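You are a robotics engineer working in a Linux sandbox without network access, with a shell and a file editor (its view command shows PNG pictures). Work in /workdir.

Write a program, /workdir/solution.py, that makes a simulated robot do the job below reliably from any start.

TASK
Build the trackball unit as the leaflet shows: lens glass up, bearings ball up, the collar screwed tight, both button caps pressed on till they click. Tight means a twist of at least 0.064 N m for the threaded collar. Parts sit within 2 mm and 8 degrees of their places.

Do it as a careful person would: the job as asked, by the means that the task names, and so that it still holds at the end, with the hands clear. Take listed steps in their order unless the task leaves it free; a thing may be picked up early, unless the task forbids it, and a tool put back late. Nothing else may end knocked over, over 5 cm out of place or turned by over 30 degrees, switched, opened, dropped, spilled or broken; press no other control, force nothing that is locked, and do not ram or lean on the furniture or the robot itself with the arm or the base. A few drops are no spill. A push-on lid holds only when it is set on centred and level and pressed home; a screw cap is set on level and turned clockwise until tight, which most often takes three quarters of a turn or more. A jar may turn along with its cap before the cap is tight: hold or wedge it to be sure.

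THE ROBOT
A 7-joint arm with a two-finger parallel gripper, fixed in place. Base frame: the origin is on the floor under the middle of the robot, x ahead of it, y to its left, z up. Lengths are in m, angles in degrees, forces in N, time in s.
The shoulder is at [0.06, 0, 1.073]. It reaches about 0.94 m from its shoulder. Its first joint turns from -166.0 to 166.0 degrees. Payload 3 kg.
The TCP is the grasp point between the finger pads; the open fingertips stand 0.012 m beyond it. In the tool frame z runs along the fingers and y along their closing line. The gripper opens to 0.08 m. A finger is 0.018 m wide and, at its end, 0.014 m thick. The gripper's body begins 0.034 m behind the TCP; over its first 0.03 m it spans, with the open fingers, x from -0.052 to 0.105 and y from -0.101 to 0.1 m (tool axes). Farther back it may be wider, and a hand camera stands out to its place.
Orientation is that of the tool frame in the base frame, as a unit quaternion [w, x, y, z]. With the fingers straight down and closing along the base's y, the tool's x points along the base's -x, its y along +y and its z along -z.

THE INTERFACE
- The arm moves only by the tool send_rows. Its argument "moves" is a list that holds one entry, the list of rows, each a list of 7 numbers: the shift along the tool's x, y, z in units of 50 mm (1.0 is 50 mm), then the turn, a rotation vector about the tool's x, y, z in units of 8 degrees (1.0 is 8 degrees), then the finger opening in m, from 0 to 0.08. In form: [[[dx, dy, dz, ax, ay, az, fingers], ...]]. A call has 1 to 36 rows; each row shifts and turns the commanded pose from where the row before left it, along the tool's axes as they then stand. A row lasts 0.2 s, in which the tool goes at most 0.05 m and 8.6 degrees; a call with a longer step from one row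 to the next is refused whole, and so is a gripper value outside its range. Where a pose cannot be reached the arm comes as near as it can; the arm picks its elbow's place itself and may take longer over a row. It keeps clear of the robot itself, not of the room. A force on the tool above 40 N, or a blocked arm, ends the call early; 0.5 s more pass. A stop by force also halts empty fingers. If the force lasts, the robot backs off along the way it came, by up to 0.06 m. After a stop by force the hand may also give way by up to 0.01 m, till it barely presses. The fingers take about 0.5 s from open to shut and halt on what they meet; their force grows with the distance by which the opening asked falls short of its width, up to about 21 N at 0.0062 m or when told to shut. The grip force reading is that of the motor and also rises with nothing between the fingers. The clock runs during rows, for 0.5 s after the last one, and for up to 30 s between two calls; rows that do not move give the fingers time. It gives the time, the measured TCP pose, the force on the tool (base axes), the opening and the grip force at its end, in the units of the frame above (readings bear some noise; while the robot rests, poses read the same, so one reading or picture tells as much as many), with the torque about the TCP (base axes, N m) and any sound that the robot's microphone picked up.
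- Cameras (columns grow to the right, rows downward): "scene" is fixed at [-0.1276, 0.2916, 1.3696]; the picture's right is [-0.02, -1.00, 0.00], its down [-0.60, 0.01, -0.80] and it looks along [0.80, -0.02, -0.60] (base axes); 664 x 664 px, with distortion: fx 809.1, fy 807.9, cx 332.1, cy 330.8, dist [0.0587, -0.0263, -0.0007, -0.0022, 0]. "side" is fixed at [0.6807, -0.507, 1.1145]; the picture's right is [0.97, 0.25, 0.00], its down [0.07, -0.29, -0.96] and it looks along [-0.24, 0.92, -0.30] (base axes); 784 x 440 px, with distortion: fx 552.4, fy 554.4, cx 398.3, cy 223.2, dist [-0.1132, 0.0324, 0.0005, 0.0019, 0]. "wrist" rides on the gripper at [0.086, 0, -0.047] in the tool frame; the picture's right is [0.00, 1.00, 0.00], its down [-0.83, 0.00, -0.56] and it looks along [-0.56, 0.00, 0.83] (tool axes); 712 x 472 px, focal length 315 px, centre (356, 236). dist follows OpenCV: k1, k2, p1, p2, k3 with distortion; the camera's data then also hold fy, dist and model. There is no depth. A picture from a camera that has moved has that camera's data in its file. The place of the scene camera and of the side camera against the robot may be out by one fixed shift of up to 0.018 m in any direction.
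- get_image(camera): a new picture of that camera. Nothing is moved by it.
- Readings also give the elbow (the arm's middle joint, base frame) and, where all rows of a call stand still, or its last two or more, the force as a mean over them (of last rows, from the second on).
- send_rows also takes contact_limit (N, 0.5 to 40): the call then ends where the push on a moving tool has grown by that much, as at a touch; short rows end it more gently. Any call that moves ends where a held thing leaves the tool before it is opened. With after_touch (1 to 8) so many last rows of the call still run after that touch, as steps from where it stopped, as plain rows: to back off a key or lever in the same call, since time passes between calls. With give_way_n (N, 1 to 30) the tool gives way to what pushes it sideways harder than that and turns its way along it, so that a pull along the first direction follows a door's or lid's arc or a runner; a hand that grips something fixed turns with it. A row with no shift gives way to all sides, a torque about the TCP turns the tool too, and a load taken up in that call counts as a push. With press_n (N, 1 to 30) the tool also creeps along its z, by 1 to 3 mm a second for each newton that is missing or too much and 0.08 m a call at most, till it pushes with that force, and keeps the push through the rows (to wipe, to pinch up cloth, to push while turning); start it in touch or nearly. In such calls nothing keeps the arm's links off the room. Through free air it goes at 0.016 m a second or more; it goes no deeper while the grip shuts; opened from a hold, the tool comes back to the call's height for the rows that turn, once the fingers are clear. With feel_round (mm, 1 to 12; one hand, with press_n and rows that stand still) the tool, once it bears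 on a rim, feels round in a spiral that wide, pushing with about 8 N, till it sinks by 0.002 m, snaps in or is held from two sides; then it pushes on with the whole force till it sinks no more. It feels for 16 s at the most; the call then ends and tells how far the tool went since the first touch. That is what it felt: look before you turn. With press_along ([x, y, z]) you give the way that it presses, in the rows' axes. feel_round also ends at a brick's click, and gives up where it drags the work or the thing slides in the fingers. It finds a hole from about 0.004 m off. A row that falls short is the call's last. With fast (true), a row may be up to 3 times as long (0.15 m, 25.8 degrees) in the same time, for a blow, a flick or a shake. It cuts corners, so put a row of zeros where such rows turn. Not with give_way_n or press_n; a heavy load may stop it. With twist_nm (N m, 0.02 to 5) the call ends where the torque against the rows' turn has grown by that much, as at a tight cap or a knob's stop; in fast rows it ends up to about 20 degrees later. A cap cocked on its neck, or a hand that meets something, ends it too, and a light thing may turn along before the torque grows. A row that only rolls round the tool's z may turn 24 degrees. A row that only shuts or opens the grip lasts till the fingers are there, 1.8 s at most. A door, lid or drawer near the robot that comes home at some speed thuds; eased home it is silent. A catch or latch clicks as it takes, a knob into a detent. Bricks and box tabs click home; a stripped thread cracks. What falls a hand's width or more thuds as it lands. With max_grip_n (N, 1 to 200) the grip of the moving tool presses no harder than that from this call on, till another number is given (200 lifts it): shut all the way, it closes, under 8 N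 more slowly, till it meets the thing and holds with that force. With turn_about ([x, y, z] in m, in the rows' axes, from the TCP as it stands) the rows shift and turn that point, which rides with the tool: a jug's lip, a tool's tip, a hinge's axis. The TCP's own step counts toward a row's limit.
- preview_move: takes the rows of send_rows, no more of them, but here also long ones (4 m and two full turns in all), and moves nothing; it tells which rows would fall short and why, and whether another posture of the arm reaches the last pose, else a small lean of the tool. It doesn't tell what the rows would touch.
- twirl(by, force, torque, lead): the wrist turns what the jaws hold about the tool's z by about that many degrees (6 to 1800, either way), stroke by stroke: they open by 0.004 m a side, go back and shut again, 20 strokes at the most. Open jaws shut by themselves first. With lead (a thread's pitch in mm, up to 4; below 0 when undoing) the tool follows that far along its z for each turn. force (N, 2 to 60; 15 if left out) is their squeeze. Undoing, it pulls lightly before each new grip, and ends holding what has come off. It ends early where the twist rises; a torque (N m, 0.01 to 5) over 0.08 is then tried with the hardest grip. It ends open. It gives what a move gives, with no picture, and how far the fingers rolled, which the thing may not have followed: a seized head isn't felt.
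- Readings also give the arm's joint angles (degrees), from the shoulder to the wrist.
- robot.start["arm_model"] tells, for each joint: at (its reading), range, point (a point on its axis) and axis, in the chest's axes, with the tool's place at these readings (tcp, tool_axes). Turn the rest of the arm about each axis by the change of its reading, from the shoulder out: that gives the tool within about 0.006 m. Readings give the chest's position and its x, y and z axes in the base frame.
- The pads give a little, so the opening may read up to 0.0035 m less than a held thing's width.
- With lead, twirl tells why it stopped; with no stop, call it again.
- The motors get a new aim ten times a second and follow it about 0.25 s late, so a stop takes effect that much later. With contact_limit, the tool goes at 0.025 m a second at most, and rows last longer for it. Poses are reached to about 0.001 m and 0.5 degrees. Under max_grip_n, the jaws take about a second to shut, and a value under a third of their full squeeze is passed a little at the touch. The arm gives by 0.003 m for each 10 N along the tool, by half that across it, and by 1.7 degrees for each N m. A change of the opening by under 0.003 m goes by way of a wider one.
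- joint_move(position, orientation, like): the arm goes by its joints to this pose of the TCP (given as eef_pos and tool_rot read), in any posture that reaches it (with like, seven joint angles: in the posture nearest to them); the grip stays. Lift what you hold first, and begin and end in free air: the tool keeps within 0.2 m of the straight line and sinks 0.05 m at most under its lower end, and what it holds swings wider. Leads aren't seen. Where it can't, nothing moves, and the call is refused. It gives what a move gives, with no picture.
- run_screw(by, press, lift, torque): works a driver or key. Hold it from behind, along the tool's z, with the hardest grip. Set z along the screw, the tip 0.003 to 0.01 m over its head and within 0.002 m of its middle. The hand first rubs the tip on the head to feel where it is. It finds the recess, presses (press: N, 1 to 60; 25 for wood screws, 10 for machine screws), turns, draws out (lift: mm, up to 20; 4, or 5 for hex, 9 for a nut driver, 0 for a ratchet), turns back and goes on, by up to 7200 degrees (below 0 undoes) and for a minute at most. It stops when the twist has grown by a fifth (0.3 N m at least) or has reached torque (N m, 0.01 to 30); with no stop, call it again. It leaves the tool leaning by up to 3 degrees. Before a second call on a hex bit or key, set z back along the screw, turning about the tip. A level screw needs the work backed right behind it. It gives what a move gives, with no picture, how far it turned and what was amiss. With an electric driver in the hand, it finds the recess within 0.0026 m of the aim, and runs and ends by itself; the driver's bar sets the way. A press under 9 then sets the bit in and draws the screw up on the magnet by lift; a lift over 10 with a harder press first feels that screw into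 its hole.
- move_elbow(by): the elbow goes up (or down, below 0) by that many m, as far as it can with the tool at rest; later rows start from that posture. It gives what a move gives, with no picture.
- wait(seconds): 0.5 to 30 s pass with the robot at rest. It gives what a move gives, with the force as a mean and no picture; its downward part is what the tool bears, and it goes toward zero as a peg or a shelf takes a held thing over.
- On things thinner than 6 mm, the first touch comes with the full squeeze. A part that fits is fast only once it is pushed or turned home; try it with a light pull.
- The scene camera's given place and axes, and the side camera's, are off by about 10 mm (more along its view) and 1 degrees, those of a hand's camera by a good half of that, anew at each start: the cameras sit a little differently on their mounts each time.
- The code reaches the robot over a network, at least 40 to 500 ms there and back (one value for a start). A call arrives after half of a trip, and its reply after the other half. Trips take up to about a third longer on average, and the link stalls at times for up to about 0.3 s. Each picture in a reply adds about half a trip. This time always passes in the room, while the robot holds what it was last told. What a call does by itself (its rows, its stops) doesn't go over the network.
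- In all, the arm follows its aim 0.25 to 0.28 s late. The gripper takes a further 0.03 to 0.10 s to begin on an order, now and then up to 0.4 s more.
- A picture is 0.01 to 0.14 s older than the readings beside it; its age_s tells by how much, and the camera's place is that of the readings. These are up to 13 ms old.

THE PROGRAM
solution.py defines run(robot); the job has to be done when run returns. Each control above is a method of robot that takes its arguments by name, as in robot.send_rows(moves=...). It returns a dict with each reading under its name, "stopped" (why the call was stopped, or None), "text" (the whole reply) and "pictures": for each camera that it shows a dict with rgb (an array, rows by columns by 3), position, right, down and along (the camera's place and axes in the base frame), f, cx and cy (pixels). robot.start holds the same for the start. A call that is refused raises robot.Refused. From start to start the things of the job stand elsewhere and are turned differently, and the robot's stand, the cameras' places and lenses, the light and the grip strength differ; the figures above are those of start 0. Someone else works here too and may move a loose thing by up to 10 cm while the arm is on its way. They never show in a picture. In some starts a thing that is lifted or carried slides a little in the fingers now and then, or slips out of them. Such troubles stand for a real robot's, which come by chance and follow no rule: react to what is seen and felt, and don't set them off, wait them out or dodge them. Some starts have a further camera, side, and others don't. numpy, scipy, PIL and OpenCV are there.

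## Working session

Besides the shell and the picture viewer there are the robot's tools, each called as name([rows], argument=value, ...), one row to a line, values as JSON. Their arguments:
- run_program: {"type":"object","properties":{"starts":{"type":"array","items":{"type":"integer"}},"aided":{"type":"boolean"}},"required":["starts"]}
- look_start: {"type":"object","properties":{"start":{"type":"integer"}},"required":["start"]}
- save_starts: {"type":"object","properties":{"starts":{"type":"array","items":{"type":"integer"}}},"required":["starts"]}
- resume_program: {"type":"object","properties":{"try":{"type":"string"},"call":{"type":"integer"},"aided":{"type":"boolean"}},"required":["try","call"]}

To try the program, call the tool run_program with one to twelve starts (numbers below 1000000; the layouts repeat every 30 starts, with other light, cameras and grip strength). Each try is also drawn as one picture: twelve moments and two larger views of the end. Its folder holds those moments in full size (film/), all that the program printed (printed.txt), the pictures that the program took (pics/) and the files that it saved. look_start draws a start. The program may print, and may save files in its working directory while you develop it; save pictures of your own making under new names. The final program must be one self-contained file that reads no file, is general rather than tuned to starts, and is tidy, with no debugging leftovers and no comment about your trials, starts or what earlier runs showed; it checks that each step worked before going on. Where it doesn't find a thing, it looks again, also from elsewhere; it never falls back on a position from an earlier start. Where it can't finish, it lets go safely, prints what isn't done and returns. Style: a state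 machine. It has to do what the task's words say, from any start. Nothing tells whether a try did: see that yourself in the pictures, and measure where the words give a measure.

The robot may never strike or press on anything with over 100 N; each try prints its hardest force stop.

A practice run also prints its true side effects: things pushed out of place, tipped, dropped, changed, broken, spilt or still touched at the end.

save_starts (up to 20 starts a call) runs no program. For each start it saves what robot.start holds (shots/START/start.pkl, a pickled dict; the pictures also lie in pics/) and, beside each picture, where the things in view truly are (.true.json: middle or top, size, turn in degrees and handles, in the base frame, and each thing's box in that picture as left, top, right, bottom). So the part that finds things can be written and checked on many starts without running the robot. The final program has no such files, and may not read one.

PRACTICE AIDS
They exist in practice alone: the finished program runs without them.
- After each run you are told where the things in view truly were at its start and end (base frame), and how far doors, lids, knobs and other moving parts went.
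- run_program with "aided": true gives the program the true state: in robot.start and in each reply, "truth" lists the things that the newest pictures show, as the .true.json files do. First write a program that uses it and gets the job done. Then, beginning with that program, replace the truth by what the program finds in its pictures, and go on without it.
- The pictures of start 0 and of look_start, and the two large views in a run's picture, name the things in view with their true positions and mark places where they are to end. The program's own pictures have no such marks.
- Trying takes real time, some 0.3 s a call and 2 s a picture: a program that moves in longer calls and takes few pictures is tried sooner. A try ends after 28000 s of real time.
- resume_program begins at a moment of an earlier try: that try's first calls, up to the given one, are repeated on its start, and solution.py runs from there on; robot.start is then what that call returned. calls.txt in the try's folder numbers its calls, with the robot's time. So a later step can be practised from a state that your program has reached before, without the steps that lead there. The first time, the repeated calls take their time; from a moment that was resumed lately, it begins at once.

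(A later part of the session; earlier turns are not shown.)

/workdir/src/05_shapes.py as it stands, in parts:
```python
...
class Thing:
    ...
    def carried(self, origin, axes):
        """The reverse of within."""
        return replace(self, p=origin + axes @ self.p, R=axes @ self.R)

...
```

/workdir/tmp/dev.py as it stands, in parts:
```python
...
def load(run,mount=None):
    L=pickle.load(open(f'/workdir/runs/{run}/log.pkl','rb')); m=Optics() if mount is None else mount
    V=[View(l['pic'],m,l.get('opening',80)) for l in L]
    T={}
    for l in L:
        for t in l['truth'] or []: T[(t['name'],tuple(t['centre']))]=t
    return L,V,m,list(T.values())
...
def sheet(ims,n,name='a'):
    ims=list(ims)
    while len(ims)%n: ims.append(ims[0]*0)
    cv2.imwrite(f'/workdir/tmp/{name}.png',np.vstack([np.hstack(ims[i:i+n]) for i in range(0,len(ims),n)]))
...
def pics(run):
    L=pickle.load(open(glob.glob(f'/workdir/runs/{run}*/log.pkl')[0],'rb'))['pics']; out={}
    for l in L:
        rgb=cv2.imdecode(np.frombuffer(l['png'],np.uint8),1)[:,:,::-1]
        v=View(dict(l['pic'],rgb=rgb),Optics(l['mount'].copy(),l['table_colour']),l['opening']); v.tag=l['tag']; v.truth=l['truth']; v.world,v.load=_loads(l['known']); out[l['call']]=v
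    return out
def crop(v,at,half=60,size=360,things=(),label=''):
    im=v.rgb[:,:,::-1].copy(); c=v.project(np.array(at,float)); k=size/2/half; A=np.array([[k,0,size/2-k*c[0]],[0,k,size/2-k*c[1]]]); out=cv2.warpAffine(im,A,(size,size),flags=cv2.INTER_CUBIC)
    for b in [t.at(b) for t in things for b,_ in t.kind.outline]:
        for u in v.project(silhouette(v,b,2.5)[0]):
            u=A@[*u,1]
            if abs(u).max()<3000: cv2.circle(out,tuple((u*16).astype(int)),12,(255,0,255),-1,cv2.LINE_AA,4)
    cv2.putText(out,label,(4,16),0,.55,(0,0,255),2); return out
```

```bash
cd /workdir && cat src/70_task.py src/dev_tail.py mk.py
```

```text
# ---------------------------------------------------------------- the state machine

SEATED = freedoms([(0.4, 0, 0), (0, 0.4, 0), (0, 0, 3)], 2 * np.eye(3))
PECKS = [np.zeros(3)] * 3 + [polar(0.5, angle) for angle in (0, 180, 90, 270)]


class Builder(Hand):
    """Each state is a method that returns the next state."""

    def __init__(self, robot):
        super().__init__(robot)
        self.heading = work_heading(robot.start["pictures"]["scene"])
        self.overview = []
        self.target = None      # the loose part that is due
        self.place = None       # the tool pose planned for putting it in
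        self.last_seen = None   # where that part was last
        self.failures = 0

    @property
    def step(self):
        return STEPS[len(self.world.fitted)]

    def run(self, state):
        while state:
            try:
                state = state()
            except (Trouble, self.robot.Refused) as trouble:
                print(f"{state.__name__}: {trouble}")
                self.failures += 1
                state = self.recover if self.failures < 5 else None

    # -------- getting to know the table

    def survey(self):
        heading, world = self.heading, self.world
        poses = [*[Pose(around_robot(510, heading + turn, 1000), heading + turn, -6) for turn in (-25, 0, 25)],
                 Pose(around_robot(560, heading + 20, 910), heading + 110, 30),
                 *[Pose(around_robot(610, heading + turn, 905), heading + turn + 180, 48) for turn in (20, 0, -20)],
                 Pose(around_robot(560, heading - 20, 910), heading - 110, 30)]
        for pose in poses:
            self.arm.glide(pose, rest=2)
            self.overview.append(self.picture())
        views = self.overview
        self.optics.table_colour = commonest_colour(views[3:])
        world.leaflet = find_leaflet(views, calibrate_on_features(views, self.optics.mount), world.table)
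        hidden = world.leaflet.bodies
        world.top_view = TopView(views, around_robot(680, azimuth(world.leaflet.p), 0), world.table + 12, hidden)
        feet = [foot.moved(turn=rot_z(half)) for foot in world.top_view.rectangles(FOOT, world.table) for half in (0, 180)]
        world.foot = best_fit(views, feet, hidden_by=hidden, reaches=(6, 4, 3, 2))
        world.tray = best_fit(views, world.top_view.rectangles(TRAY, world.table),
                              hidden_by=hidden + world.foot.bodies, reaches=(6, 4, 3, 2))
        world.update(views)
        for board in world.parts(BOARD):
            world.stand = Thing(STAND, board.p - UP * STAND.height)
        return self.calibrate

    def calibrate(self):
        world = self.world
        views = self.inspect(world.foot.middle, (0, 90, 180, 270), 160)
        world.foot = best_fit(views, [world.foot, world.foot.moved(turn=rot_z(180))], ways=UPRIGHT, reaches=(8, 5, 3, 2))
        things = calibrate_on_edges(views + self.overview, [world.foot, *world.loose], self.hiding)
        rise = things[0].p[2] - world.table
        world.foot, world.table = things[0], things[0].p[2]
        world.loose = [new.moved(UP * (old.p[2] + rise - new.p[2])) for old, new in zip(world.loose, things[1:])]
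        return self.place_foot

    def place_foot(self):
        """Slides the foot a little if the hand cannot do every step where it stands."""
        transfer = None if foot_suits(self.world) else plan_foot_shift(self.world)
        if transfer:
            self.take(transfer)
            turned = self.arm.aim.turned(transfer.release.yaw - transfer.grasp.yaw, transfer.grasp.p)
            self.arm.glide(turned.shifted(transfer.release.p - transfer.grasp.p), shift=4, turn=2.5)
            self.world.foot = settled(self.let_go(), self.world.table)
            views = self.inspect(self.world.foot.middle, (0, 90, 180), 160)
            self.world.foot = fit(views, self.world.foot, reaches=(8, 5, 3, 2))
        return self.find_part

    # -------- one step of the leaflet

    def find_part(self):
        if len(self.world.fitted) == len(STEPS):
            return self.finish
        kind = self.step.kind
        known = self.world.parts(kind)
        if not known:
            return self.search
        thing = min(known, key=lambda thing: (thing.tilt > 10, flat(thing.p - self.world.foot.p)))
        self.last_seen = thing.middle
        views = self.inspect(thing.middle, (0, 90, 180) if thing.tilt > 10 else (0, 90), 130 + 2 * kind.half.max())
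        seen = [new for new in self.world.update(views) if new.kind is kind and flat(new.middle - thing.middle) < 25]
        if not seen:
            self.world = self.world.without(thing)
            raise Trouble(f"the {kind.name} is not where it was")
        self.target = seen[0]
        return self.pick

    def pick(self):
        thing = self.target
        transfer = plan_mounting(self.world, self.step, thing)
        if transfer:
            self.place = transfer.release
            self.take(transfer)
            return self.insert
        transfer = plan_move(self.world, self.step, thing)
        if not transfer:
            raise Trouble(f"the {thing.kind.name} cannot be gripped where it is")
        self.take(transfer)
        self.set_down(transfer.release)
        return self.find_part

    def insert(self):
        """Brings the held part over its place, measures both, and lowers it."""
        arm, step, world = self.arm, self.step, self.world
        hover = step.entry + (14 if step.kind in CAPS else 4)
        self.travel(self.pose_for(step.goal(world.foot, hover), self.place.yaw))
        arm.clicked = False
        for _ in range(3):
            view = self.picture()
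            self.check_load(view)
            guide = self.refit(view, world.mounted[1] if step.kind in (*SMALL, BALL) else world.foot, SLIGHTLY, (5, 3, 2))
            if guide.score < 0.3:
                raise Trouble("the foot is not where it was")
            goal = step.goal(replace(guide, p=np.array([*guide.p[:2], world.table])), step.entry)
            pose = self.pose_for(goal, self.place.yaw)
            if self.peck(pose) if step.kind in SMALL else self.lower_onto(pose):
                return self.press if step.kind in CAPS else self.tighten if step.kind is COLLAR else self.release
            arm.rise_to(pose.p[2] + hover - step.entry)
        raise Trouble(f"the {step.kind.name} does not go in")

    def sunk_by(self):
        """How far the held part is below the height at which it meets its guide."""
        return self.world.table + self.step.entry - self.held.p[2]

    def lower_onto(self, entry):
        step = self.step
        depth = step.entry - step.release
        self.arm.settle(entry.shifted(UP), within=0.35)
        self.arm.lower(entry.p[2] - depth - (0 if step.kind is BOARD else 1), limit=4)
        self.note("lowered", self.sunk_by() - depth, self.arm.reply["stopped"] is not None)
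        return step.kind in CAPS or self.sunk_by() > depth - 1.5

    def peck(self, entry):
        """Dips a lens or bearing lightly at its hole, again and again, until it goes in."""
        arm, depth = self.arm, self.step.entry - self.step.release
        misses = [arm.p - arm.aim.p]
        for offset in PECKS:
            aim = entry.shifted(offset @ entry.R.T - np.mean(misses, axis=0))
            arm.glide(aim.shifted(1.5 * UP), aim.shifted(-1.6 * UP), rest=3)
            misses.append((arm.p - arm.aim.p) * [1, 1, 0])
            self.note("peck", (arm.p - entry.p) @ entry.R, arm.force @ entry.R)
            if arm.force[2] < 1.6:
                arm.glide(arm.aim.shifted(UP * (self.sunk_by() - depth)), rest=3)
                self.note(" deeper", (arm.p - entry.p) @ entry.R, arm.force @ entry.R)
                if self.sunk_by() > 2.5:
                    return True
            arm.glide(arm.aim.at_height(entry.p[2] + 3))
        return False

    def press(self):
        arm = self.arm
        if not arm.clicked:
            arm.send([[0] * 7] * 2, press_n=15, feel_round=2)
            arm.aim_here()
        self.note("press", arm.clicked, self.sunk_by(), arm.reply["stopped"])
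        if not arm.clicked:
            raise Trouble("the cap did not click")
        return self.release

    def tighten(self):
        """Screws the collar down stroke by stroke."""
        arm, world = self.arm, self.world
        self.load = None
        grasp = Pose(world.foot.at(UP * 51), 0)
        yaws = azimuth(grasp.p) + np.arange(-100, 195, 6.0)
        others = replace(world, foot=None, fitted=[])
        labels = ndimage.label([others.clearance(replace(grasp, yaw=yaw), 64) > 5 for yaw in yaws])[0]
        yaws = yaws[labels == np.bincount(labels)[1:].argmax() + 1]
        for _ in range(int(1800 / np.ptp(yaws)) + 1):
            arm.grip(64)
            arm.roll(arm.aim.yaw - yaws[-1], pace=22)
            arm.settle(replace(grasp, yaw=yaws[-1]), within=0.5)
            arm.grip(0, SQUEEZE[COLLAR])
            stopped = arm.roll(np.ptp(yaws), pace=12, press_n=3, twist_nm=0.07)
            self.note("stroke", np.ptp(yaws), arm.aim.yaw - yaws[0], stopped)
            if stopped and self.twists_tight(arm.aim.yaw - yaws[0]):
                self.load = self.step.goal(world.foot).within(arm.p, arm.axes)
                return self.release
        raise Trouble("the collar does not get tight")

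    def twists_tight(self, room):
        """Turns on in small steps, as far as there is room; returns whether the collar got tight."""
        twists = []
        for _ in range(int(min(room, 45) / 1.5)):
            self.arm.send([[0, 0, 0, 0, 0, 1.5 / 8, 0]])
            twists.append(self.arm.twist)
            if len(twists) > 1 and np.mean(twists[-2:]) > 0.13:
                break
        self.arm.aim_here()
        self.note("twists", twists)
        return len(twists) > 1 and np.mean(twists[-2:]) > 0.13 or len(twists) > 10 and np.mean(twists[-10:]) > 0.1

    def seated(self, views):
        """The part that is due, measured where it belongs; None if it is not there."""
        step, world = self.step, self.world
        guesses = [replace(step.goal(world.foot, step.home + high), sunk=world.table + CARRIER_TOP + 0.5 if step.kind in SMALL else 0)
                   for high in (0, 2.5, 5.5, 9)]
        hidden = [body for view in views for body in self.hiding(view, guesses[0])]
        seen = best_fit(views, guesses, ways=SEATED, reaches=(4, 3, 2, 2), hidden_by=hidden)
        off = seen.within(guesses[0].p, guesses[0].R)
        self.note("seen", off.p, off.tilt, off.yaw, seen.score)
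        return seen.score > 0.3 and flat(off.p) < 1.5 and abs(off.p[2]) < 1.3 and off.tilt < 5 and abs(off.yaw) < 6

    def release(self):
        world = self.world
        self.last_seen = self.let_go().middle
        view = self.picture()
        turns = (0, -7, -15, -25) if self.step.kind is COLLAR else (0,)
        hidden = self.hiding(view, world.foot) + self.step.goal(world.foot).bodies
        foot = best_fit([view], [world.foot.moved(turn=rot_z(turn)) for turn in turns], ways=SLIGHTLY, hidden_by=hidden)
        self.note("foot", foot.p - world.foot.p, wrap(foot.yaw - world.foot.yaw), foot.score)
        if foot.score > 0.4:
            world.foot = foot
        if not self.seated([view]):
            raise Trouble(f"the {self.step.kind.name} does not sit right")
        return self.next_step

    def next_step(self):
        self.world.fitted.append(self.step.goal(Thing(FOOT, np.zeros(3))))
        self.failures = 0
        return self.find_part

    # -------- when something has gone wrong

    def recover(self):
        """Frees the hand, then sees how things stand."""
        arm = self.arm
        if self.load and arm.width > 3:
            return self.put_aside
        if self.load:
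            self.last_seen = np.array([*arm.p[:2], self.world.table + 10])
        self.load = None
        arm.aim_here()
        arm.grip(max(arm.opening, arm.width + 8) if arm.opening == 0 else arm.opening)
        return self.examine_foot

    def put_aside(self):
        arm, world = self.arm, self.world
        arm.aim_here()
        for spot, turn in itertools.product(world.free_spots(arm.p)[:60:6], (0, 45, -45, 90, -90)):
            pose = Pose(np.zeros(3), azimuth(spot) + turn)
            part = self.load.carried(pose.p, pose.R)
            pose = pose.shifted([*(spot - part.middle)[:2], spot[2] - min(part.bottom, -12)])
            if world.clearance(pose.shifted(UP), arm.width + 10) > 3:
                self.set_down(pose)
                return self.examine_foot
        raise Trouble("there is no free spot")

    def examine_foot(self):
        world, step = self.world, self.step
        views = self.inspect(world.foot.middle, (0, 90, 180), 170)
        hidden = [body for thing in world.mounted for body in thing.bodies]
        foot = fit(views, world.foot, reaches=(8, 5, 3, 2), hidden_by=hidden)
        self.note("foot", foot.p - world.foot.p, wrap(foot.yaw - world.foot.yaw), foot.score)
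        if foot.score < 0.35:
            raise Trouble("the foot is not where it was")
        world.foot = foot
        world.update(views)
        if world.missing(step.kind) and self.seated(views):
            return self.next_step
        return self.search if world.missing(step.kind) else self.find_part

    def search(self):
        """Looks for the part that is due: where it was last, then all over the table."""
        world, kind = self.world, self.step.kind
        spots = [around_robot(radius, self.heading + turn, world.table)
                 for turn in (0, 22, -22, 44, -44) for radius in (480, 640, 800)]
        centre = world.foot.p if self.last_seen is None else self.last_seen
        for spot in [centre, *sorted(spots, key=lambda spot: flat(spot - centre))]:
            world.update(self.inspect(spot, (0, 120), 260))
            if not world.missing(kind):
                break
        if not world.parts(kind):
            raise Trouble(f"the {kind.name} is not to be found")
        return self.find_part

    def finish(self):
        self.arm.rise_to(self.world.table + 200)
        print("The trackball unit is built.")

    def note(self, *words):
        pass


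def run(robot):
    builder = Builder(robot)
    builder.run(builder.survey)


# ======== development only
import pickle, time, io, base64, traceback, os
KINDS = {k.name: k for k in (FOOT, TRAY, STAND, LEAFLET, *PARTS)}
class _P(pickle.Pickler):
    def persistent_id(self, o): return o.name if isinstance(o, Kind) else None
    def reducer_override(self, o):
        if isinstance(o, type) and o.__name__ in ('Thing','World','Pose','Transfer','Optics','TopView'): return (str, (o.__name__,))
        if type(o).__name__ in ('Thing','World','Pose','Transfer','Optics','TopView'): return (dict, (dict(_cls=type(o).__name__, **o.__dict__),))
        return NotImplemented
class _U(pickle.Unpickler):
    def persistent_load(self, n): return KINDS[n]
def _rebuild(o):
    if isinstance(o, dict):
        d = {k: _rebuild(v) for k, v in o.items() if k != '_cls'}
        if '_cls' in o:
            x = object.__new__(globals()[o['_cls']]); x.__dict__.update(d); return x
        return d
    if isinstance(o, (list, tuple)): return type(o)(_rebuild(v) for v in o)
    return o
def _dumps(o):
    f = io.BytesIO(); _P(f).dump(o); return f.getvalue()
def _loads(b): return _rebuild(_U(io.BytesIO(b)).load())
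def _fmt(w):
    if isinstance(w, (float, np.floating)): return f'{w:.2f}'
    if isinstance(w, np.ndarray): return str(w.round(2).tolist())
    return str(w)
class _Spy:
    def __init__(s, robot): s.r = robot; s.n = CALL0; s.start = robot.start; s.Refused = robot.Refused; s.pics = []; s.truth = {}; s.b = None; s.f = open('dev.log', 'w'); s.c = open('calls.log', 'w')
    def __getattr__(s, name):
        def call(**k):
            d = getattr(s.r, name)(**k); s.n += 1
            if name == 'get_image':
                b = s.b; pic = dict(d['pictures'][k['camera']]); rgb = pic.pop('rgb')
                s.pics.append(dict(call=s.n, tag=b.tag, pic=pic, png=cv2.imencode('.png', rgb[:, :, ::-1])[1].tobytes(), opening=b.arm.width, truth=d.get('truth'), mount=b.optics.mount.copy(), table_colour=b.optics.table_colour, known=_dumps((replace(b.world, top_view=None), b.load))))
            else:
                ex = [l for l in d['text'].split('\n') if not l.split(':')[0] in ('time_s','eef_pos','tool_rot','wrist_force','wrist_torque','grip_width','finger_force','joint angles','elbow','chest position','chest axes',"joints allow a turn about the tool's z of")]
                print(s.n, s.b.tag, len(k.get('moves', [[]])[0]), {a: v for a, v in k.items() if a not in ('moves', 'max_grip_n')}, d['time_s'], (np.array(d['eef_pos'])*1000).round(1).tolist(), d['wrist_force'], d['wrist_torque'], d['grip_width'], d['finger_force'], ex, file=s.c, flush=True)
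            if d.get('truth'): s.last = d['truth']
            return d
        return call
def run(robot):
    spy = _Spy(robot); t0 = time.time(); c0 = time.process_time()
    b = object.__new__(Builder); spy.b = b; b.tag = ''
    def note(*w): print(spy.n, b.tag, *map(_fmt, w), file=spy.f, flush=True)
    if RESUME:
        b.robot = spy; b.arm = Arm(spy); st = _loads(base64.b64decode(RESUME)); b.arm.__dict__.update(st.pop('_arm')); first = st.pop('_state'); b.__dict__.update(st); b.overview = []
    else:
        b.__init__(spy); first = 'survey'
    b.note = note; snaps = {}
    def wrap_state(name):
        f = getattr(b, name)
        def g():
            k = len(b.world.fitted); b.tag = f'{name}:{STEPS[k].kind.name if k < len(STEPS) else "end"}{k}'
            st = {a: v for a, v in b.__dict__.items() if a not in ('robot', 'arm', 'overview') and not callable(v)}
            st['world'] = replace(b.world, top_view=None); st['_arm'] = {a: v for a, v in b.arm.__dict__.items() if a not in ('robot', 'reply')}; st['_state'] = name
            snaps[spy.n] = _dumps(st); note(f'>> t={b.arm.reply["time_s"]} real={time.time()-t0:.0f} cpu={time.process_time()-c0:.0f}')
            try: return f()
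            except Trouble as e: note('TROUBLE', e); raise
        g.__name__ = name; setattr(b, name, g)
    for name in STATES: wrap_state(name)
    def spy_on(name):
        f = getattr(b, name)
        def g(*a, **k):
            old = b.load; r = f(*a, **k)
            if name == 'refit': note(' refit', r.kind.name, 'd', r.p - a[1].p, wrap(r.yaw - a[1].yaw), 's', r.score)
            elif b.load: note(' ' + name, b.load.p, b.load.R[:2, 2] * 57.3, b.load.yaw, 's', b.load.score, 'w', b.arm.width)
            return r
        setattr(b, name, g)
    for name in ('refit', 'take', 'check_load'): spy_on(name)
    try: b.run(getattr(b, first))
    except Exception: print(traceback.format_exc()[-1500:])
    note('END', f'real={time.time()-t0:.0f}')
    pickle.dump(dict(pics=spy.pics, snaps=snaps, top=_dumps(b.world.top_view)), open('log.pkl', 'wb'))
"""mk.py [final | RUN CALL]: assembles solution.py"""
import glob,sys,re,pickle,base64
src='\n'.join(open(f).read().rstrip('\n')+'\n\n' for f in sorted(glob.glob('/workdir/src/[0-9]*.py'))).rstrip('\n')+'\n'
if sys.argv[1:]!=['final']:
    body=src[src.index('class Builder'):]
    states=sorted(set(re.findall(r'self\.(\w+)(?![\w(.\[])',body)+['survey'])&set(re.findall(r'    def (\w+)\(self\):',body))-{'step'})
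    tail=open('/workdir/src/dev_tail.py').read(); res='None'; c0=0
    if sys.argv[1:]:
        ns={}; exec(src+'\nCALL0=0\n'+tail,ns)
        L=pickle.load(open(glob.glob(f'/workdir/runs/{sys.argv[1]}*/log.pkl')[0],'rb')); c0=int(sys.argv[2])
        st=ns['_loads'](L['snaps'][c0]); st['world'].top_view=ns['_loads'](L['top'])
        if sys.argv[3:]: st['_state']=sys.argv[3]
        tv=st['world'].top_view
        if tv is not None:
            for k,v in tv.__dict__.items(): setattr(tv,k,v.astype('float32'))
        pickle.dump(ns['_dumps'](st),open('/workdir/tmp/resume.pkl','wb'))
        import zlib
        res=f"base64.b64encode(__import__('zlib').decompress(base64.b64decode({base64.b64encode(zlib.compress(ns['_dumps'](st)))!r})))"
    src+=tail+f'STATES={states!r}\nCALL0={c0}\nRESUME={res}\n'
open('/workdir/solution.py','w').write(src); compile(src,'solution.py','exec'); print(len(src))
```

```bash
cd /workdir && cat tmp/dev.py tmp/v.py tmp/lg.sh tmp/sub.py; ls runs | tail -8; ls runs/018_start0 | head -20; cat runs/018_start0/dev.log | head -120
```

```text
import glob,pickle,sys,time
for _f in sorted(glob.glob('/workdir/src/[0-9]*.py')): exec(compile(open(_f).read(),_f,'exec'))
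np.set_printoptions(precision=2,suppress=True,linewidth=200)
def load(run,mount=None):
    L=pickle.load(open(f'/workdir/runs/{run}/log.pkl','rb')); m=Optics() if mount is None else mount
    V=[View(l['pic'],m,l.get('opening',80)) for l in L]
    T={}
    for l in L:
        for t in l['truth'] or []: T[(t['name'],tuple(t['centre']))]=t
    return L,V,m,list(T.values())
SURVEYS=[f.split('/')[3] for f in sorted(glob.glob('/workdir/runs/01[45]_*/log.pkl'))]
def draw(view,things,crop=None,size=480,fingers=False):
    im=view.rgb[:,:,::-1].copy()
    if crop is None: A=np.array([[1.,0,0],[0,1,0]]); out=im
    else:
        c=view.project(things[0].middle); k=size/2/crop; A=np.array([[k,0,size/2-k*c[0]],[0,k,size/2-k*c[1]]]); out=cv2.warpAffine(im,A,(size,size),flags=cv2.INTER_CUBIC)
    B=[t.at(b) for t in things for b,_ in t.kind.outline]
    if fingers: B+=[b@view.tool_axes.T+view.tcp for b in finger_bodies(view.opening)]
    for b in B:
        for u in view.project(silhouette(view,b,2.5)[0]):
            u=A@[*u,1]
            if abs(u).max()<3000: cv2.circle(out,tuple((u*16).astype(int)),14,(255,0,255),-1,cv2.LINE_AA,4)
    return out
def sheet(ims,n,name='a'):
    ims=list(ims)
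    while len(ims)%n: ims.append(ims[0]*0)
    cv2.imwrite(f'/workdir/tmp/{name}.png',np.vstack([np.hstack(ims[i:i+n]) for i in range(0,len(ims),n)]))
CALL0=0
exec(open('/workdir/src/dev_tail.py').read())
def pics(run):
    L=pickle.load(open(glob.glob(f'/workdir/runs/{run}*/log.pkl')[0],'rb'))['pics']; out={}
    for l in L:
        rgb=cv2.imdecode(np.frombuffer(l['png'],np.uint8),1)[:,:,::-1]
        v=View(dict(l['pic'],rgb=rgb),Optics(l['mount'].copy(),l['table_colour']),l['opening']); v.tag=l['tag']; v.truth=l['truth']; v.world,v.load=_loads(l['known']); out[l['call']]=v
    return out
def crop(v,at,half=60,size=360,things=(),label=''):
    im=v.rgb[:,:,::-1].copy(); c=v.project(np.array(at,float)); k=size/2/half; A=np.array([[k,0,size/2-k*c[0]],[0,k,size/2-k*c[1]]]); out=cv2.warpAffine(im,A,(size,size),flags=cv2.INTER_CUBIC)
    for b in [t.at(b) for t in things for b,_ in t.kind.outline]:
        for u in v.project(silhouette(v,b,2.5)[0]):
            u=A@[*u,1]
            if abs(u).max()<3000: cv2.circle(out,tuple((u*16).astype(int)),12,(255,0,255),-1,cv2.LINE_AA,4)
    cv2.putText(out,label,(4,16),0,.55,(0,0,255),2); return out
# v.py RUN calls [half]: crops round the TCP, or whole pictures with half=0
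exec(open('/workdir/tmp/dev.py').read())
P=pics(sys.argv[1]); half=int(sys.argv[3]) if sys.argv[3:] else 70; ims=[]
for c in map(int,sys.argv[2].split(',')):
    c=min(P,key=lambda k:abs(k-c)); v=P[c]
    if half: ims.append(crop(v,v.tcp+v.tool_axes[:,2]*16,half,things=[v.load.carried(v.tcp,v.tool_axes)] if v.load else [],label=f'{c} {v.tag}'))
    else:
        im=v.rgb[:,:,::-1].copy(); cv2.putText(im,f'{c} {v.tag}',(4,16),0,.55,(0,0,255),2); ims.append(im)
sheet(ims,min(len(ims),4 if half else 2))
#!/bin/bash
# lg.sh RUN [pattern to drop]
for f in /workdir/runs/$1*/dev.log; do echo "== $f"; grep -v -E "${2:->>|refit| take }" $f | sed -E 's/, / /g; s/stopped in row ([0-9]+): /r\1 /; s/; the commanded pose.*//' | cut -c1-170; done
def sub(p,a,b):
    p='/workdir/src/'+p; s=open(p).read(); assert s.count(a)==1,(p,a,s.count(a)); open(p,'w').write(s.replace(a,b))
def between(p,a,b,new):
    p='/workdir/src/'+p; s=open(p).read(); i=s.index(a); j=s.index(b,i+1) if b else len(s); open(p,'w').write(s[:i]+new+s[j:])
015_start40
015_start41
015_start42
015_start43
016_start0
017_start0
018_start0
018_start31
calls.log
calls.txt
dev.log
film
film.png
log.pkl
pics
printed.txt
solution.py
0 survey:board0 >> t=0.0 real=0 cpu=0
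16 calibrate:board0 >> t=26.5 real=35 cpu=11
24 place_foot:board0 >> t=52.8 real=56 cpu=14
24 find_part:board0 >> t=52.8 real=56 cpu=14
29 pick:board0 >> t=68.5 real=67 cpu=15
32 pick:board0  refit board d [-0.57, -0.52, 0.0] 0.04 s 0.90
36 pick:board0  refit board d [-0.04, 0.07, 0.0] 0.28 s 0.85
36 pick:board0  take [0.72, 0.07, 9.0] [-0.15, -0.15] -90.19 s 0.85 w 43.00
36 insert:board0 >> t=79.4 real=77 cpu=15
38 insert:board0  check_load [0.38, 0.1, 9.23] [-0.24, -0.15] -90.16 s 0.94 w 43.00
38 insert:board0  refit foot d [-0.12, 0.38, 0.0] -0.05 s 0.66
40 insert:board0 lowered -6.34 True
42 insert:board0  check_load [0.19, 0.14, 9.35] [0.01, -0.15] -90.08 s 0.94 w 43.00
42 insert:board0  refit foot d [-0.06, 0.39, 0.0] -0.01 s 0.64
44 insert:board0 lowered -6.22 True
46 insert:board0  check_load [0.1, 0.16, 9.41] [0.1, -0.15] -90.04 s 0.95 w 43.00
46 insert:board0  refit foot d [0.04, 0.25, 0.0] -0.14 s 0.65
48 insert:board0 lowered -0.06 False
48 release:board0 >> t=96.2 real=98 cpu=16
51 release:board0 foot [0.04, 0.18, 0.0] -0.09 0.61
51 release:board0 seen [-0.15, -0.11, -0.44] 0.90 0.63 0.81
51 next_step:board0 >> t=98.8 real=101 cpu=16
51 find_part:carrier1 >> t=98.8 real=101 cpu=16
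55 pick:carrier1 >> t=106.2 real=109 cpu=17
58 pick:carrier1  refit carrier d [-0.59, 0.23, 0.0] -0.05 s 0.91
62 pick:carrier1  refit carrier d [0.1, 0.2, 0.0] -0.05 s 0.92
62 pick:carrier1  take [-0.2, 0.25, 15.1] [0.11, -0.32] 0.44 s 0.92 w 43.60
62 insert:carrier1 >> t=117.9 real=120 cpu=17
64 insert:carrier1  check_load [-0.07, 0.28, 15.09] [-0.05, -0.32] 0.45 s 0.80 w 43.60
64 insert:carrier1  refit foot d [0.01, -0.29, 0.0] 0.00 s 0.79
66 insert:carrier1 lowered 0.21 True
66 release:carrier1 >> t=127.7 real=135 cpu=18
69 release:carrier1 foot [-0.11, -0.4, 0.0] -0.03 0.83
69 release:carrier1 seen [0.31, 0.37, 0.27] 0.07 0.08 0.94
69 next_step:carrier1 >> t=130.8 real=140 cpu=18
69 find_part:lens2 >> t=130.8 real=140 cpu=18
73 pick:lens2 >> t=138.6 real=147 cpu=19
76 pick:lens2  refit lens d [-0.38, 0.1, 0.0] 1.90 s 0.93
80 pick:lens2  refit lens d [0.03, 0.02, 0.0] 0.01 s 0.48
80 pick:lens2  take [0.39, -0.01, 18.0] [0.18, 0.12] -133.97 s 0.48 w 11.20
80 insert:lens2 >> t=151.6 real=157 cpu=20
82 insert:lens2  check_load [-1.3, 0.0, 17.43] [0.13, 0.12] -133.92 s 0.92 w 11.20
82 insert:lens2  refit carrier d [-0.4, 0.59, 0.0] 0.16 s 0.94
83 insert:lens2 peck [-0.71, 0.26, 2.46] [-0.39, -0.29, -0.06]
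84 insert:lens2  deeper [-0.81, 0.06, 4.46] [-0.02, 0.4, 0.08]
84 release:lens2 >> t=159.9 real=167 cpu=20
87 release:lens2 foot [-0.15, 0.67, 0.0] 0.11 0.72
87 release:lens2 seen [-0.36, -0.04, -0.36] 0.79 0.04 0.93
87 next_step:lens2 >> t=162.6 real=170 cpu=20
87 find_part:bearing3 >> t=162.6 real=170 cpu=20
91 pick:bearing3 >> t=169.7 real=177 cpu=21
94 pick:bearing3  refit bearing d [0.65, 0.13, 0.0] 2.00 s 0.68
98 pick:bearing3  refit bearing d [-0.3, -0.27, 0.0] -0.01 s 0.48
98 pick:bearing3  take [-2.6, 0.01, 17.21] [-0.02, 0.02] 36.79 s 0.48 w 9.20
98 insert:bearing3 >> t=179.8 real=187 cpu=21
100 insert:bearing3  check_load [-2.8, 0.02, 17.22] [0.71, 0.02] 36.79 s 0.56 w 9.20
100 insert:bearing3  refit carrier d [0.19, 0.21, 0.0] -0.47 s 0.94
101 insert:bearing3 peck [-0.3, 0.05, 0.87] [-0.13, -0.1, -0.04]
102 insert:bearing3  deeper [-0.48, 0.07, 4.27] [0.32, 0.09, 0.04]
102 release:bearing3 >> t=187.3 real=198 cpu=21
105 release:bearing3 foot [0.3, -0.59, 0.0] -0.04 0.72
105 release:bearing3 seen [-0.34, 0.0, -1.2] 0.55 0.03 0.67
105 next_step:bearing3 >> t=190.2 real=201 cpu=21
105 find_part:bearing4 >> t=190.2 real=201 cpu=21
110 pick:bearing4 >> t=203.2 real=213 cpu=22
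113 pick:bearing4  refit bearing d [-0.26, 0.48, 0.0] -3.48 s 0.62
117 pick:bearing4  refit bearing d [0.5, -0.18, 0.0] 0.00 s 0.42
117 pick:bearing4  take [-2.05, -0.04, 18.66] [-0.19, 0.35] 164.00 s 0.42 w 8.80
117 insert:bearing4 >> t=211.8 real=221 cpu=22
119 insert:bearing4  check_load [-3.37, -0.03, 19.25] [3.44, 0.35] 163.99 s 0.60 w 8.80
119 insert:bearing4  refit carrier d [-0.78, 1.48, 0.0] -0.24 s 0.92
120 insert:bearing4 peck [-0.36, 0.85, 1.02] [-0.01, 0.1, -0.21]
121 insert:bearing4  deeper [-0.66, 1.19, 1.2] [1.36, -1.62, -6.12]
123 insert:bearing4 peck [-1.03, 0.26, 1.08] [-0.2, 0.03, -0.81]
124 insert:bearing4  deeper [-1.38, 0.51, 1.36] [0.86, -1.19, -6.22]
126 insert:bearing4 peck [0.01, -0.06, 1.34] [0.49, -0.15, -1.68]
128 insert:bearing4 peck [-0.07, -0.02, 1.14] [0.59, 0.14, -1.06]
129 insert:bearing4  deeper [-0.36, 0.09, 1.32] [1.25, -1.17, -6.74]
131 insert:bearing4 peck [-0.68, 0.11, 1.3] [0.17, -0.05, -0.51]
132 insert:bearing4  deeper [-1.08, 0.49, 1.58] [0.79, -1.39, -6.02]
134 insert:bearing4 peck [-0.29, 0.28, 1.42] [-0.68, -0.15, -1.25]
135 insert:bearing4  deeper [-0.6, 0.61, 1.61] [1.22, -1.62, -6.78]
137 insert:bearing4 peck [-1.12, -0.68, 1.57] [0.22, -0.2, -0.55]
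138 insert:bearing4  deeper [-1.49, -0.22, 1.85] [0.58, -1.47, -5.9]
141 insert:bearing4  check_load [-2.27, -0.02, 18.97] [-5.53, 0.35] 163.92 s 0.67 w 8.80
141 insert:bearing4  refit carrier d [-0.96, 1.23, 0.0] 0.76 s 0.90
142 insert:bearing4 peck [-0.81, -0.44, 1.27] [-0.76, 0.17, -1.47]
143 insert:bearing4  deeper [-1.02, -0.53, 5.11] [-3.18, -0.24, -1.12]
143 release:bearing4 >> t=246.5 real=285 cpu=22
146 release:bearing4 foot [-0.25, 0.43, 0.0] -0.01 0.74
146 release:bearing4 seen [0.01, 0.09, 4.89] 0.41 -0.03 0.50
146 release:bearing4 TROUBLE the bearing does not sit right
146 recover:bearing4 >> t=249.1 real=289 cpu=23
147 examine_foot:bearing4 >> t=250.1 real=290 cpu=23
153 examine_foot:bearing4 foot [0.12, -0.09, 0.0] 0.03 0.92
153 examine_foot:bearing4 seen [0.02, 0.03, 8.14] 0.02 0.00 0.28
153 search:bearing4 >> t=261.6 real=301 cpu=23
216 find_part:bearing4 >> t=422.5 real=439 cpu=29
222 pick:bearing4 >> t=438.9 real=452 cpu=30
225 pick:bearing4  refit bearing d [0.05, -0.03, 0.0] 3.47 s 0.62
229 pick:bearing4  refit bearing d [0.28, -0.08, 0.0] -0.01 s 0.48
229 pick:bearing4  take [-2.23, 0.04, 16.57] [0.26, -0.12] 152.80 s 0.48 w 9.20
229 insert:bearing4 >> t=447.4 real=461 cpu=30
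231 insert:bearing4  check_load [-2.5, 0.04, 15.97] [-0.39, -0.12] 152.80 s 0.45 w 9.30
231 insert:bearing4  refit carrier d [-1.37, 0.62, 0.0] -0.22 s 0.94
232 insert:bearing4 peck [-1.4, 0.04, -0.61] [0.31, -1.61, -14.85]
234 insert:bearing4 peck [-0.07, 0.14, -1.12] [1.19, -1.24, -9.33]
236 insert:bearing4 peck [0.3, -0.01, -1.02] [1.92, -1.22, -9.16]
238 insert:bearing4 peck [0.84, -0.01, -1.02] [0.16, -0.14, -6.73]
240 insert:bearing4 peck [0.08, 0.51, -1.02] [-0.1, -0.1, -6.69]
242 insert:bearing4 peck [0.72, 0.47, -1.02] [0.5, -0.61, -5.7]
244 insert:bearing4 peck [0.06, -0.88, -1.32] [0.93, -0.56, -5.51]
247 insert:bearing4 TROUBLE the bearing is not in the fingers as it should be
247 recover:bearing4 >> t=470.3 real=509 cpu=31
247 put_aside:bearing4 >> t=470.3 real=509 cpu=31
249 put_aside:bearing4 TROUBLE the bearing is not in the fingers as it should be
249 recover:bearing4 >> t=475.0 real=515 cpu=31
249 put_aside:bearing4 >> t=475.0 real=515 cpu=31
251 put_aside:bearing4 TROUBLE the bearing is not in the fingers as it should be
251 recover:bearing4 >> t=478.1 real=520 cpu=31
```

View /workdir/start0/pics/000_scene.png

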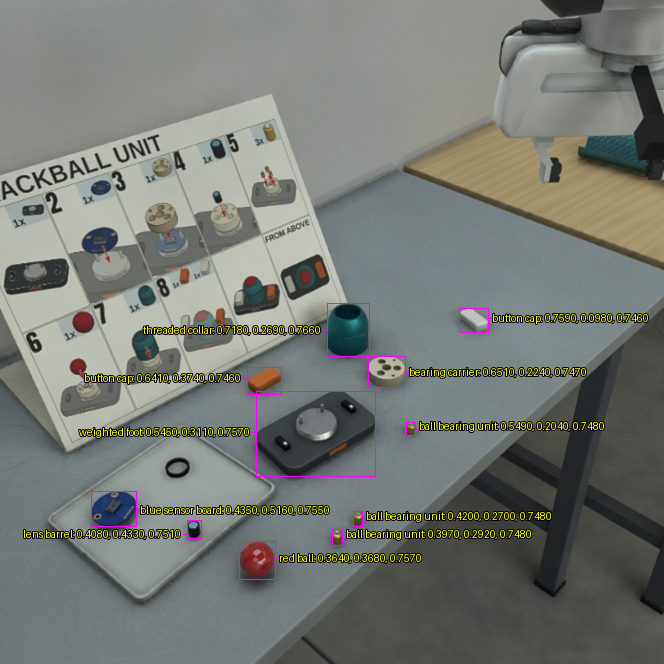

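```bash
cd /workdir && python3 - <<'E'
exec(open('/workdir/tmp/dev.py').read())
P=pics('018_start0')
ims=[]
for c in [94,98,100,105,113,117,119,141,146,229,231,247]:
    v=P[c]
    ims.append(crop(v,v.tcp+v.tool_axes[:,2]*14,45,things=[v.load.carried(v.tcp,v.tool_axes)] if v.load else [],label=f'{c} {v.tag}'))
sheet(ims,4)
E
sed -n '95,125p' runs/018_start0/calls.log | cut -c1-220
```

```text
138 insert:bearing4 4 {} 241.0 [531.8, 317.3, 797.7] [-0.7, -0.6, 6.1] [0.02, 0.02, -0.03] 0.0088 21.2 ['mean force: [-0.76, -1.28, 5.92]']
139 insert:bearing4 1 {} 241.8 [530.7, 317.3, 802.0] [0.4, 0.6, -0.9] [0.01, -0.02, -0.01] 0.0088 21.0 []
140 insert:bearing4 3 {} 243.0 [530.8, 317.4, 804.0] [0.6, 0.1, -0.7] [0.0, -0.03, 0.01] 0.0088 21.2 ['mean force: [-0.14, -0.14, 0.02]']
142 insert:bearing4 6 {} 245.1 [529.3, 317.5, 797.7] [0.2, 0.6, 1.5] [0.01, 0.0, -0.02] 0.0088 21.5 ['mean force: [0.63, -0.07, 1.54]']
143 insert:bearing4 4 {} 246.5 [529.8, 317.2, 793.9] [2.9, -0.7, 1.8] [-0.01, -0.06, 0.01] 0.0088 20.8 ['mean force: [2.74, -1.38, 1.42]']
144 release:bearing4 1 {} 247.5 [528.7, 318.1, 793.9] [0.0, -0.1, -0.8] [0.01, 0.0, 0.01] 0.0149 0.1 ['mean force: [0.98, -0.27, 0.16]']
145 release:bearing4 5 {} 249.1 [529.2, 318.2, 815.7] [-0.2, -0.6, -0.6] [0.01, -0.03, 0.0] 0.0149 0.1 ['mean force: [0.2, 0.01, 0.55]']
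147 recover:bearing4 1 {} 250.1 [529.1, 318.2, 815.7] [-0.1, 0.7, -0.1] [-0.05, -0.01, -0.02] 0.0149 0.0 ['mean force: [-0.17, -0.15, 0.14]']
148 examine_foot:bearing4 10 {} 252.8 [564.9, 300.8, 849.5] [-0.4, 0.3, -0.3] [0.02, 0.02, 0.0] 0.0149 0.0 ['mean force: [0.02, -0.14, 0.16]']
150 examine_foot:bearing4 18 {} 257.2 [555.3, 332.0, 848.5] [-0.2, -0.6, 0.4] [0.02, 0.04, 0.03] 0.0149 0.1 ['mean force: [-0.09, 0.14, 0.24]']
152 examine_foot:bearing4 18 {} 261.6 [524.8, 321.2, 849.2] [0.4, -0.4, 0.1] [-0.01, 0.01, -0.01] 0.0149 0.0 ['mean force: [-0.38, 0.07, 0.08]']
154 search:bearing4 9 {} 264.8 [535.1, 315.5, 961.5] [-0.3, -0.8, 0.4] [0.0, -0.01, 0.0] 0.0149 0.0 ['mean force: [0.23, -0.19, 0.48]']
156 search:bearing4 36 {} 272.8 [534.8, 315.4, 961.3] [-0.2, -0.6, -0.5] [-0.01, 0.02, -0.03] 0.0149 0.1 ['mean force: [0.06, 0.14, -0.14]']
157 search:bearing4 1 {} 273.6 [534.8, 315.4, 961.3] [1.1, 0.0, -0.3] [-0.01, 0.02, -0.02] 0.0149 0.1 ['mean force: [0.11, -0.13, -0.2]']
159 search:bearing4 10 {} 276.8 [401.1, 336.1, 919.9] [-0.1, 0.1, -0.9] [0.0, 0.01, 0.01] 0.0149 0.1 ['mean force: [-0.34, -0.08, -0.33]']
161 search:bearing4 22 {} 282.0 [404.1, 337.4, 919.1] [0.6, 0.4, -0.4] [0.01, 0.01, 0.01] 0.0149 0.0 ['mean force: [-0.02, 0.27, 0.02]']
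163 search:bearing4 10 {} 285.2 [516.1, 447.3, 918.9] [-0.6, 0.3, -0.2] [0.0, 0.01, 0.01] 0.0149 0.0 ['mean force: [0.49, 0.09, 0.43]']
165 search:bearing4 21 {} 290.1 [516.8, 449.7, 918.3] [-0.3, 0.5, 0.0] [0.02, 0.04, -0.01] 0.0149 0.0 ['mean force: [-0.03, 0.22, 0.09]']
167 search:bearing4 13 {} 293.8 [504.0, 183.6, 920.8] [-0.7, 0.0, 0.3] [-0.01, -0.01, -0.01] 0.0149 0.0 ['mean force: [-0.15, -0.65, 0.14]']
169 search:bearing4 36 {} 301.8 [503.7, 182.8, 917.3] [0.7, 0.1, -0.8] [0.0, -0.01, 0.07] 0.0149 0.1 ['mean force: [0.06, 0.0, -0.03]']
171 search:bearing4 11 {} 305.1 [650.6, 242.3, 919.8] [0.4, 0.3, 0.5] [0.01, 0.02, -0.02] 0.0149 0.0 ['mean force: [0.53, 0.19, -0.11]']
173 search:bearing4 22 {} 310.3 [653.1, 247.0, 918.7] [-0.1, -0.4, 0.2] [-0.02, -0.01, -0.02] 0.0149 0.2 ['mean force: [-0.25, 0.36, 0.09]']
175 search:bearing4 9 {} 313.7 [762.3, 257.0, 907.7] [0.0, -0.1, 0.1] [0.04, -0.01, 0.02] 0.0149 0.0 ['mean force: [0.34, 0.2, 0.21]']
177 search:bearing4 23 {} 319.1 [606.5, 331.7, 835.2] [-0.1, -0.2, -0.3] [-0.02, -0.03, -0.01] 0.0149 0.1 ['mean force: [-0.03, 0.05, -0.01]']
179 search:bearing4 16 {} 323.5 [250.9, 439.8, 918.7] [-1.1, 1.0, -0.2] [-0.02, 0.0, -0.02] 0.0149 0.0 ['mean force: [-0.18, 0.34, -0.01]']
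181 search:bearing4 36 {} 331.6 [250.4, 439.3, 919.2] [0.4, 0.3, 0.4] [-0.03, 0.01, 0.03] 0.0149 0.1 ['mean force: [0.04, 0.24, -0.19]']
182 search:bearing4 1 {} 332.5 [250.4, 439.4, 919.2] [-0.2, -0.3, 0.9] [0.01, -0.01, 0.03] 0.0149 0.1 ['mean force: [-0.34, -0.09, -0.12]']
184 search:bearing4 20 {} 337.8 [539.5, 3.9, 921.7] [-0.1, 0.8, 0.3] [0.03, -0.06, -0.03] 0.0149 0.1 ['mean force: [0.45, -0.34, 0.11]']
186 search:bearing4 22 {} 343.0 [540.1, 4.1, 918.9] [0.4, 0.3, 0.1] [-0.02, -0.03, -0.01] 0.0149 0.1 ['mean force: [-0.08, 0.02, -0.07]']
188 search:bearing4 22 {} 348.4 [313.9, 586.3, 918.1] [0.2, 0.3, 0.2] [0.04, 0.01, 0.0] 0.0149 0.2 ['mean force: [-0.17, 0.35, 0.09]']
190 search:bearing4 21 {} 353.4 [316.3, 586.7, 919.8] [0.0, 0.6, -0.3] [-0.04, 0.0, -0.03] 0.0149 0.0 ['mean force: [0.2, -0.12, -0.19]']
```

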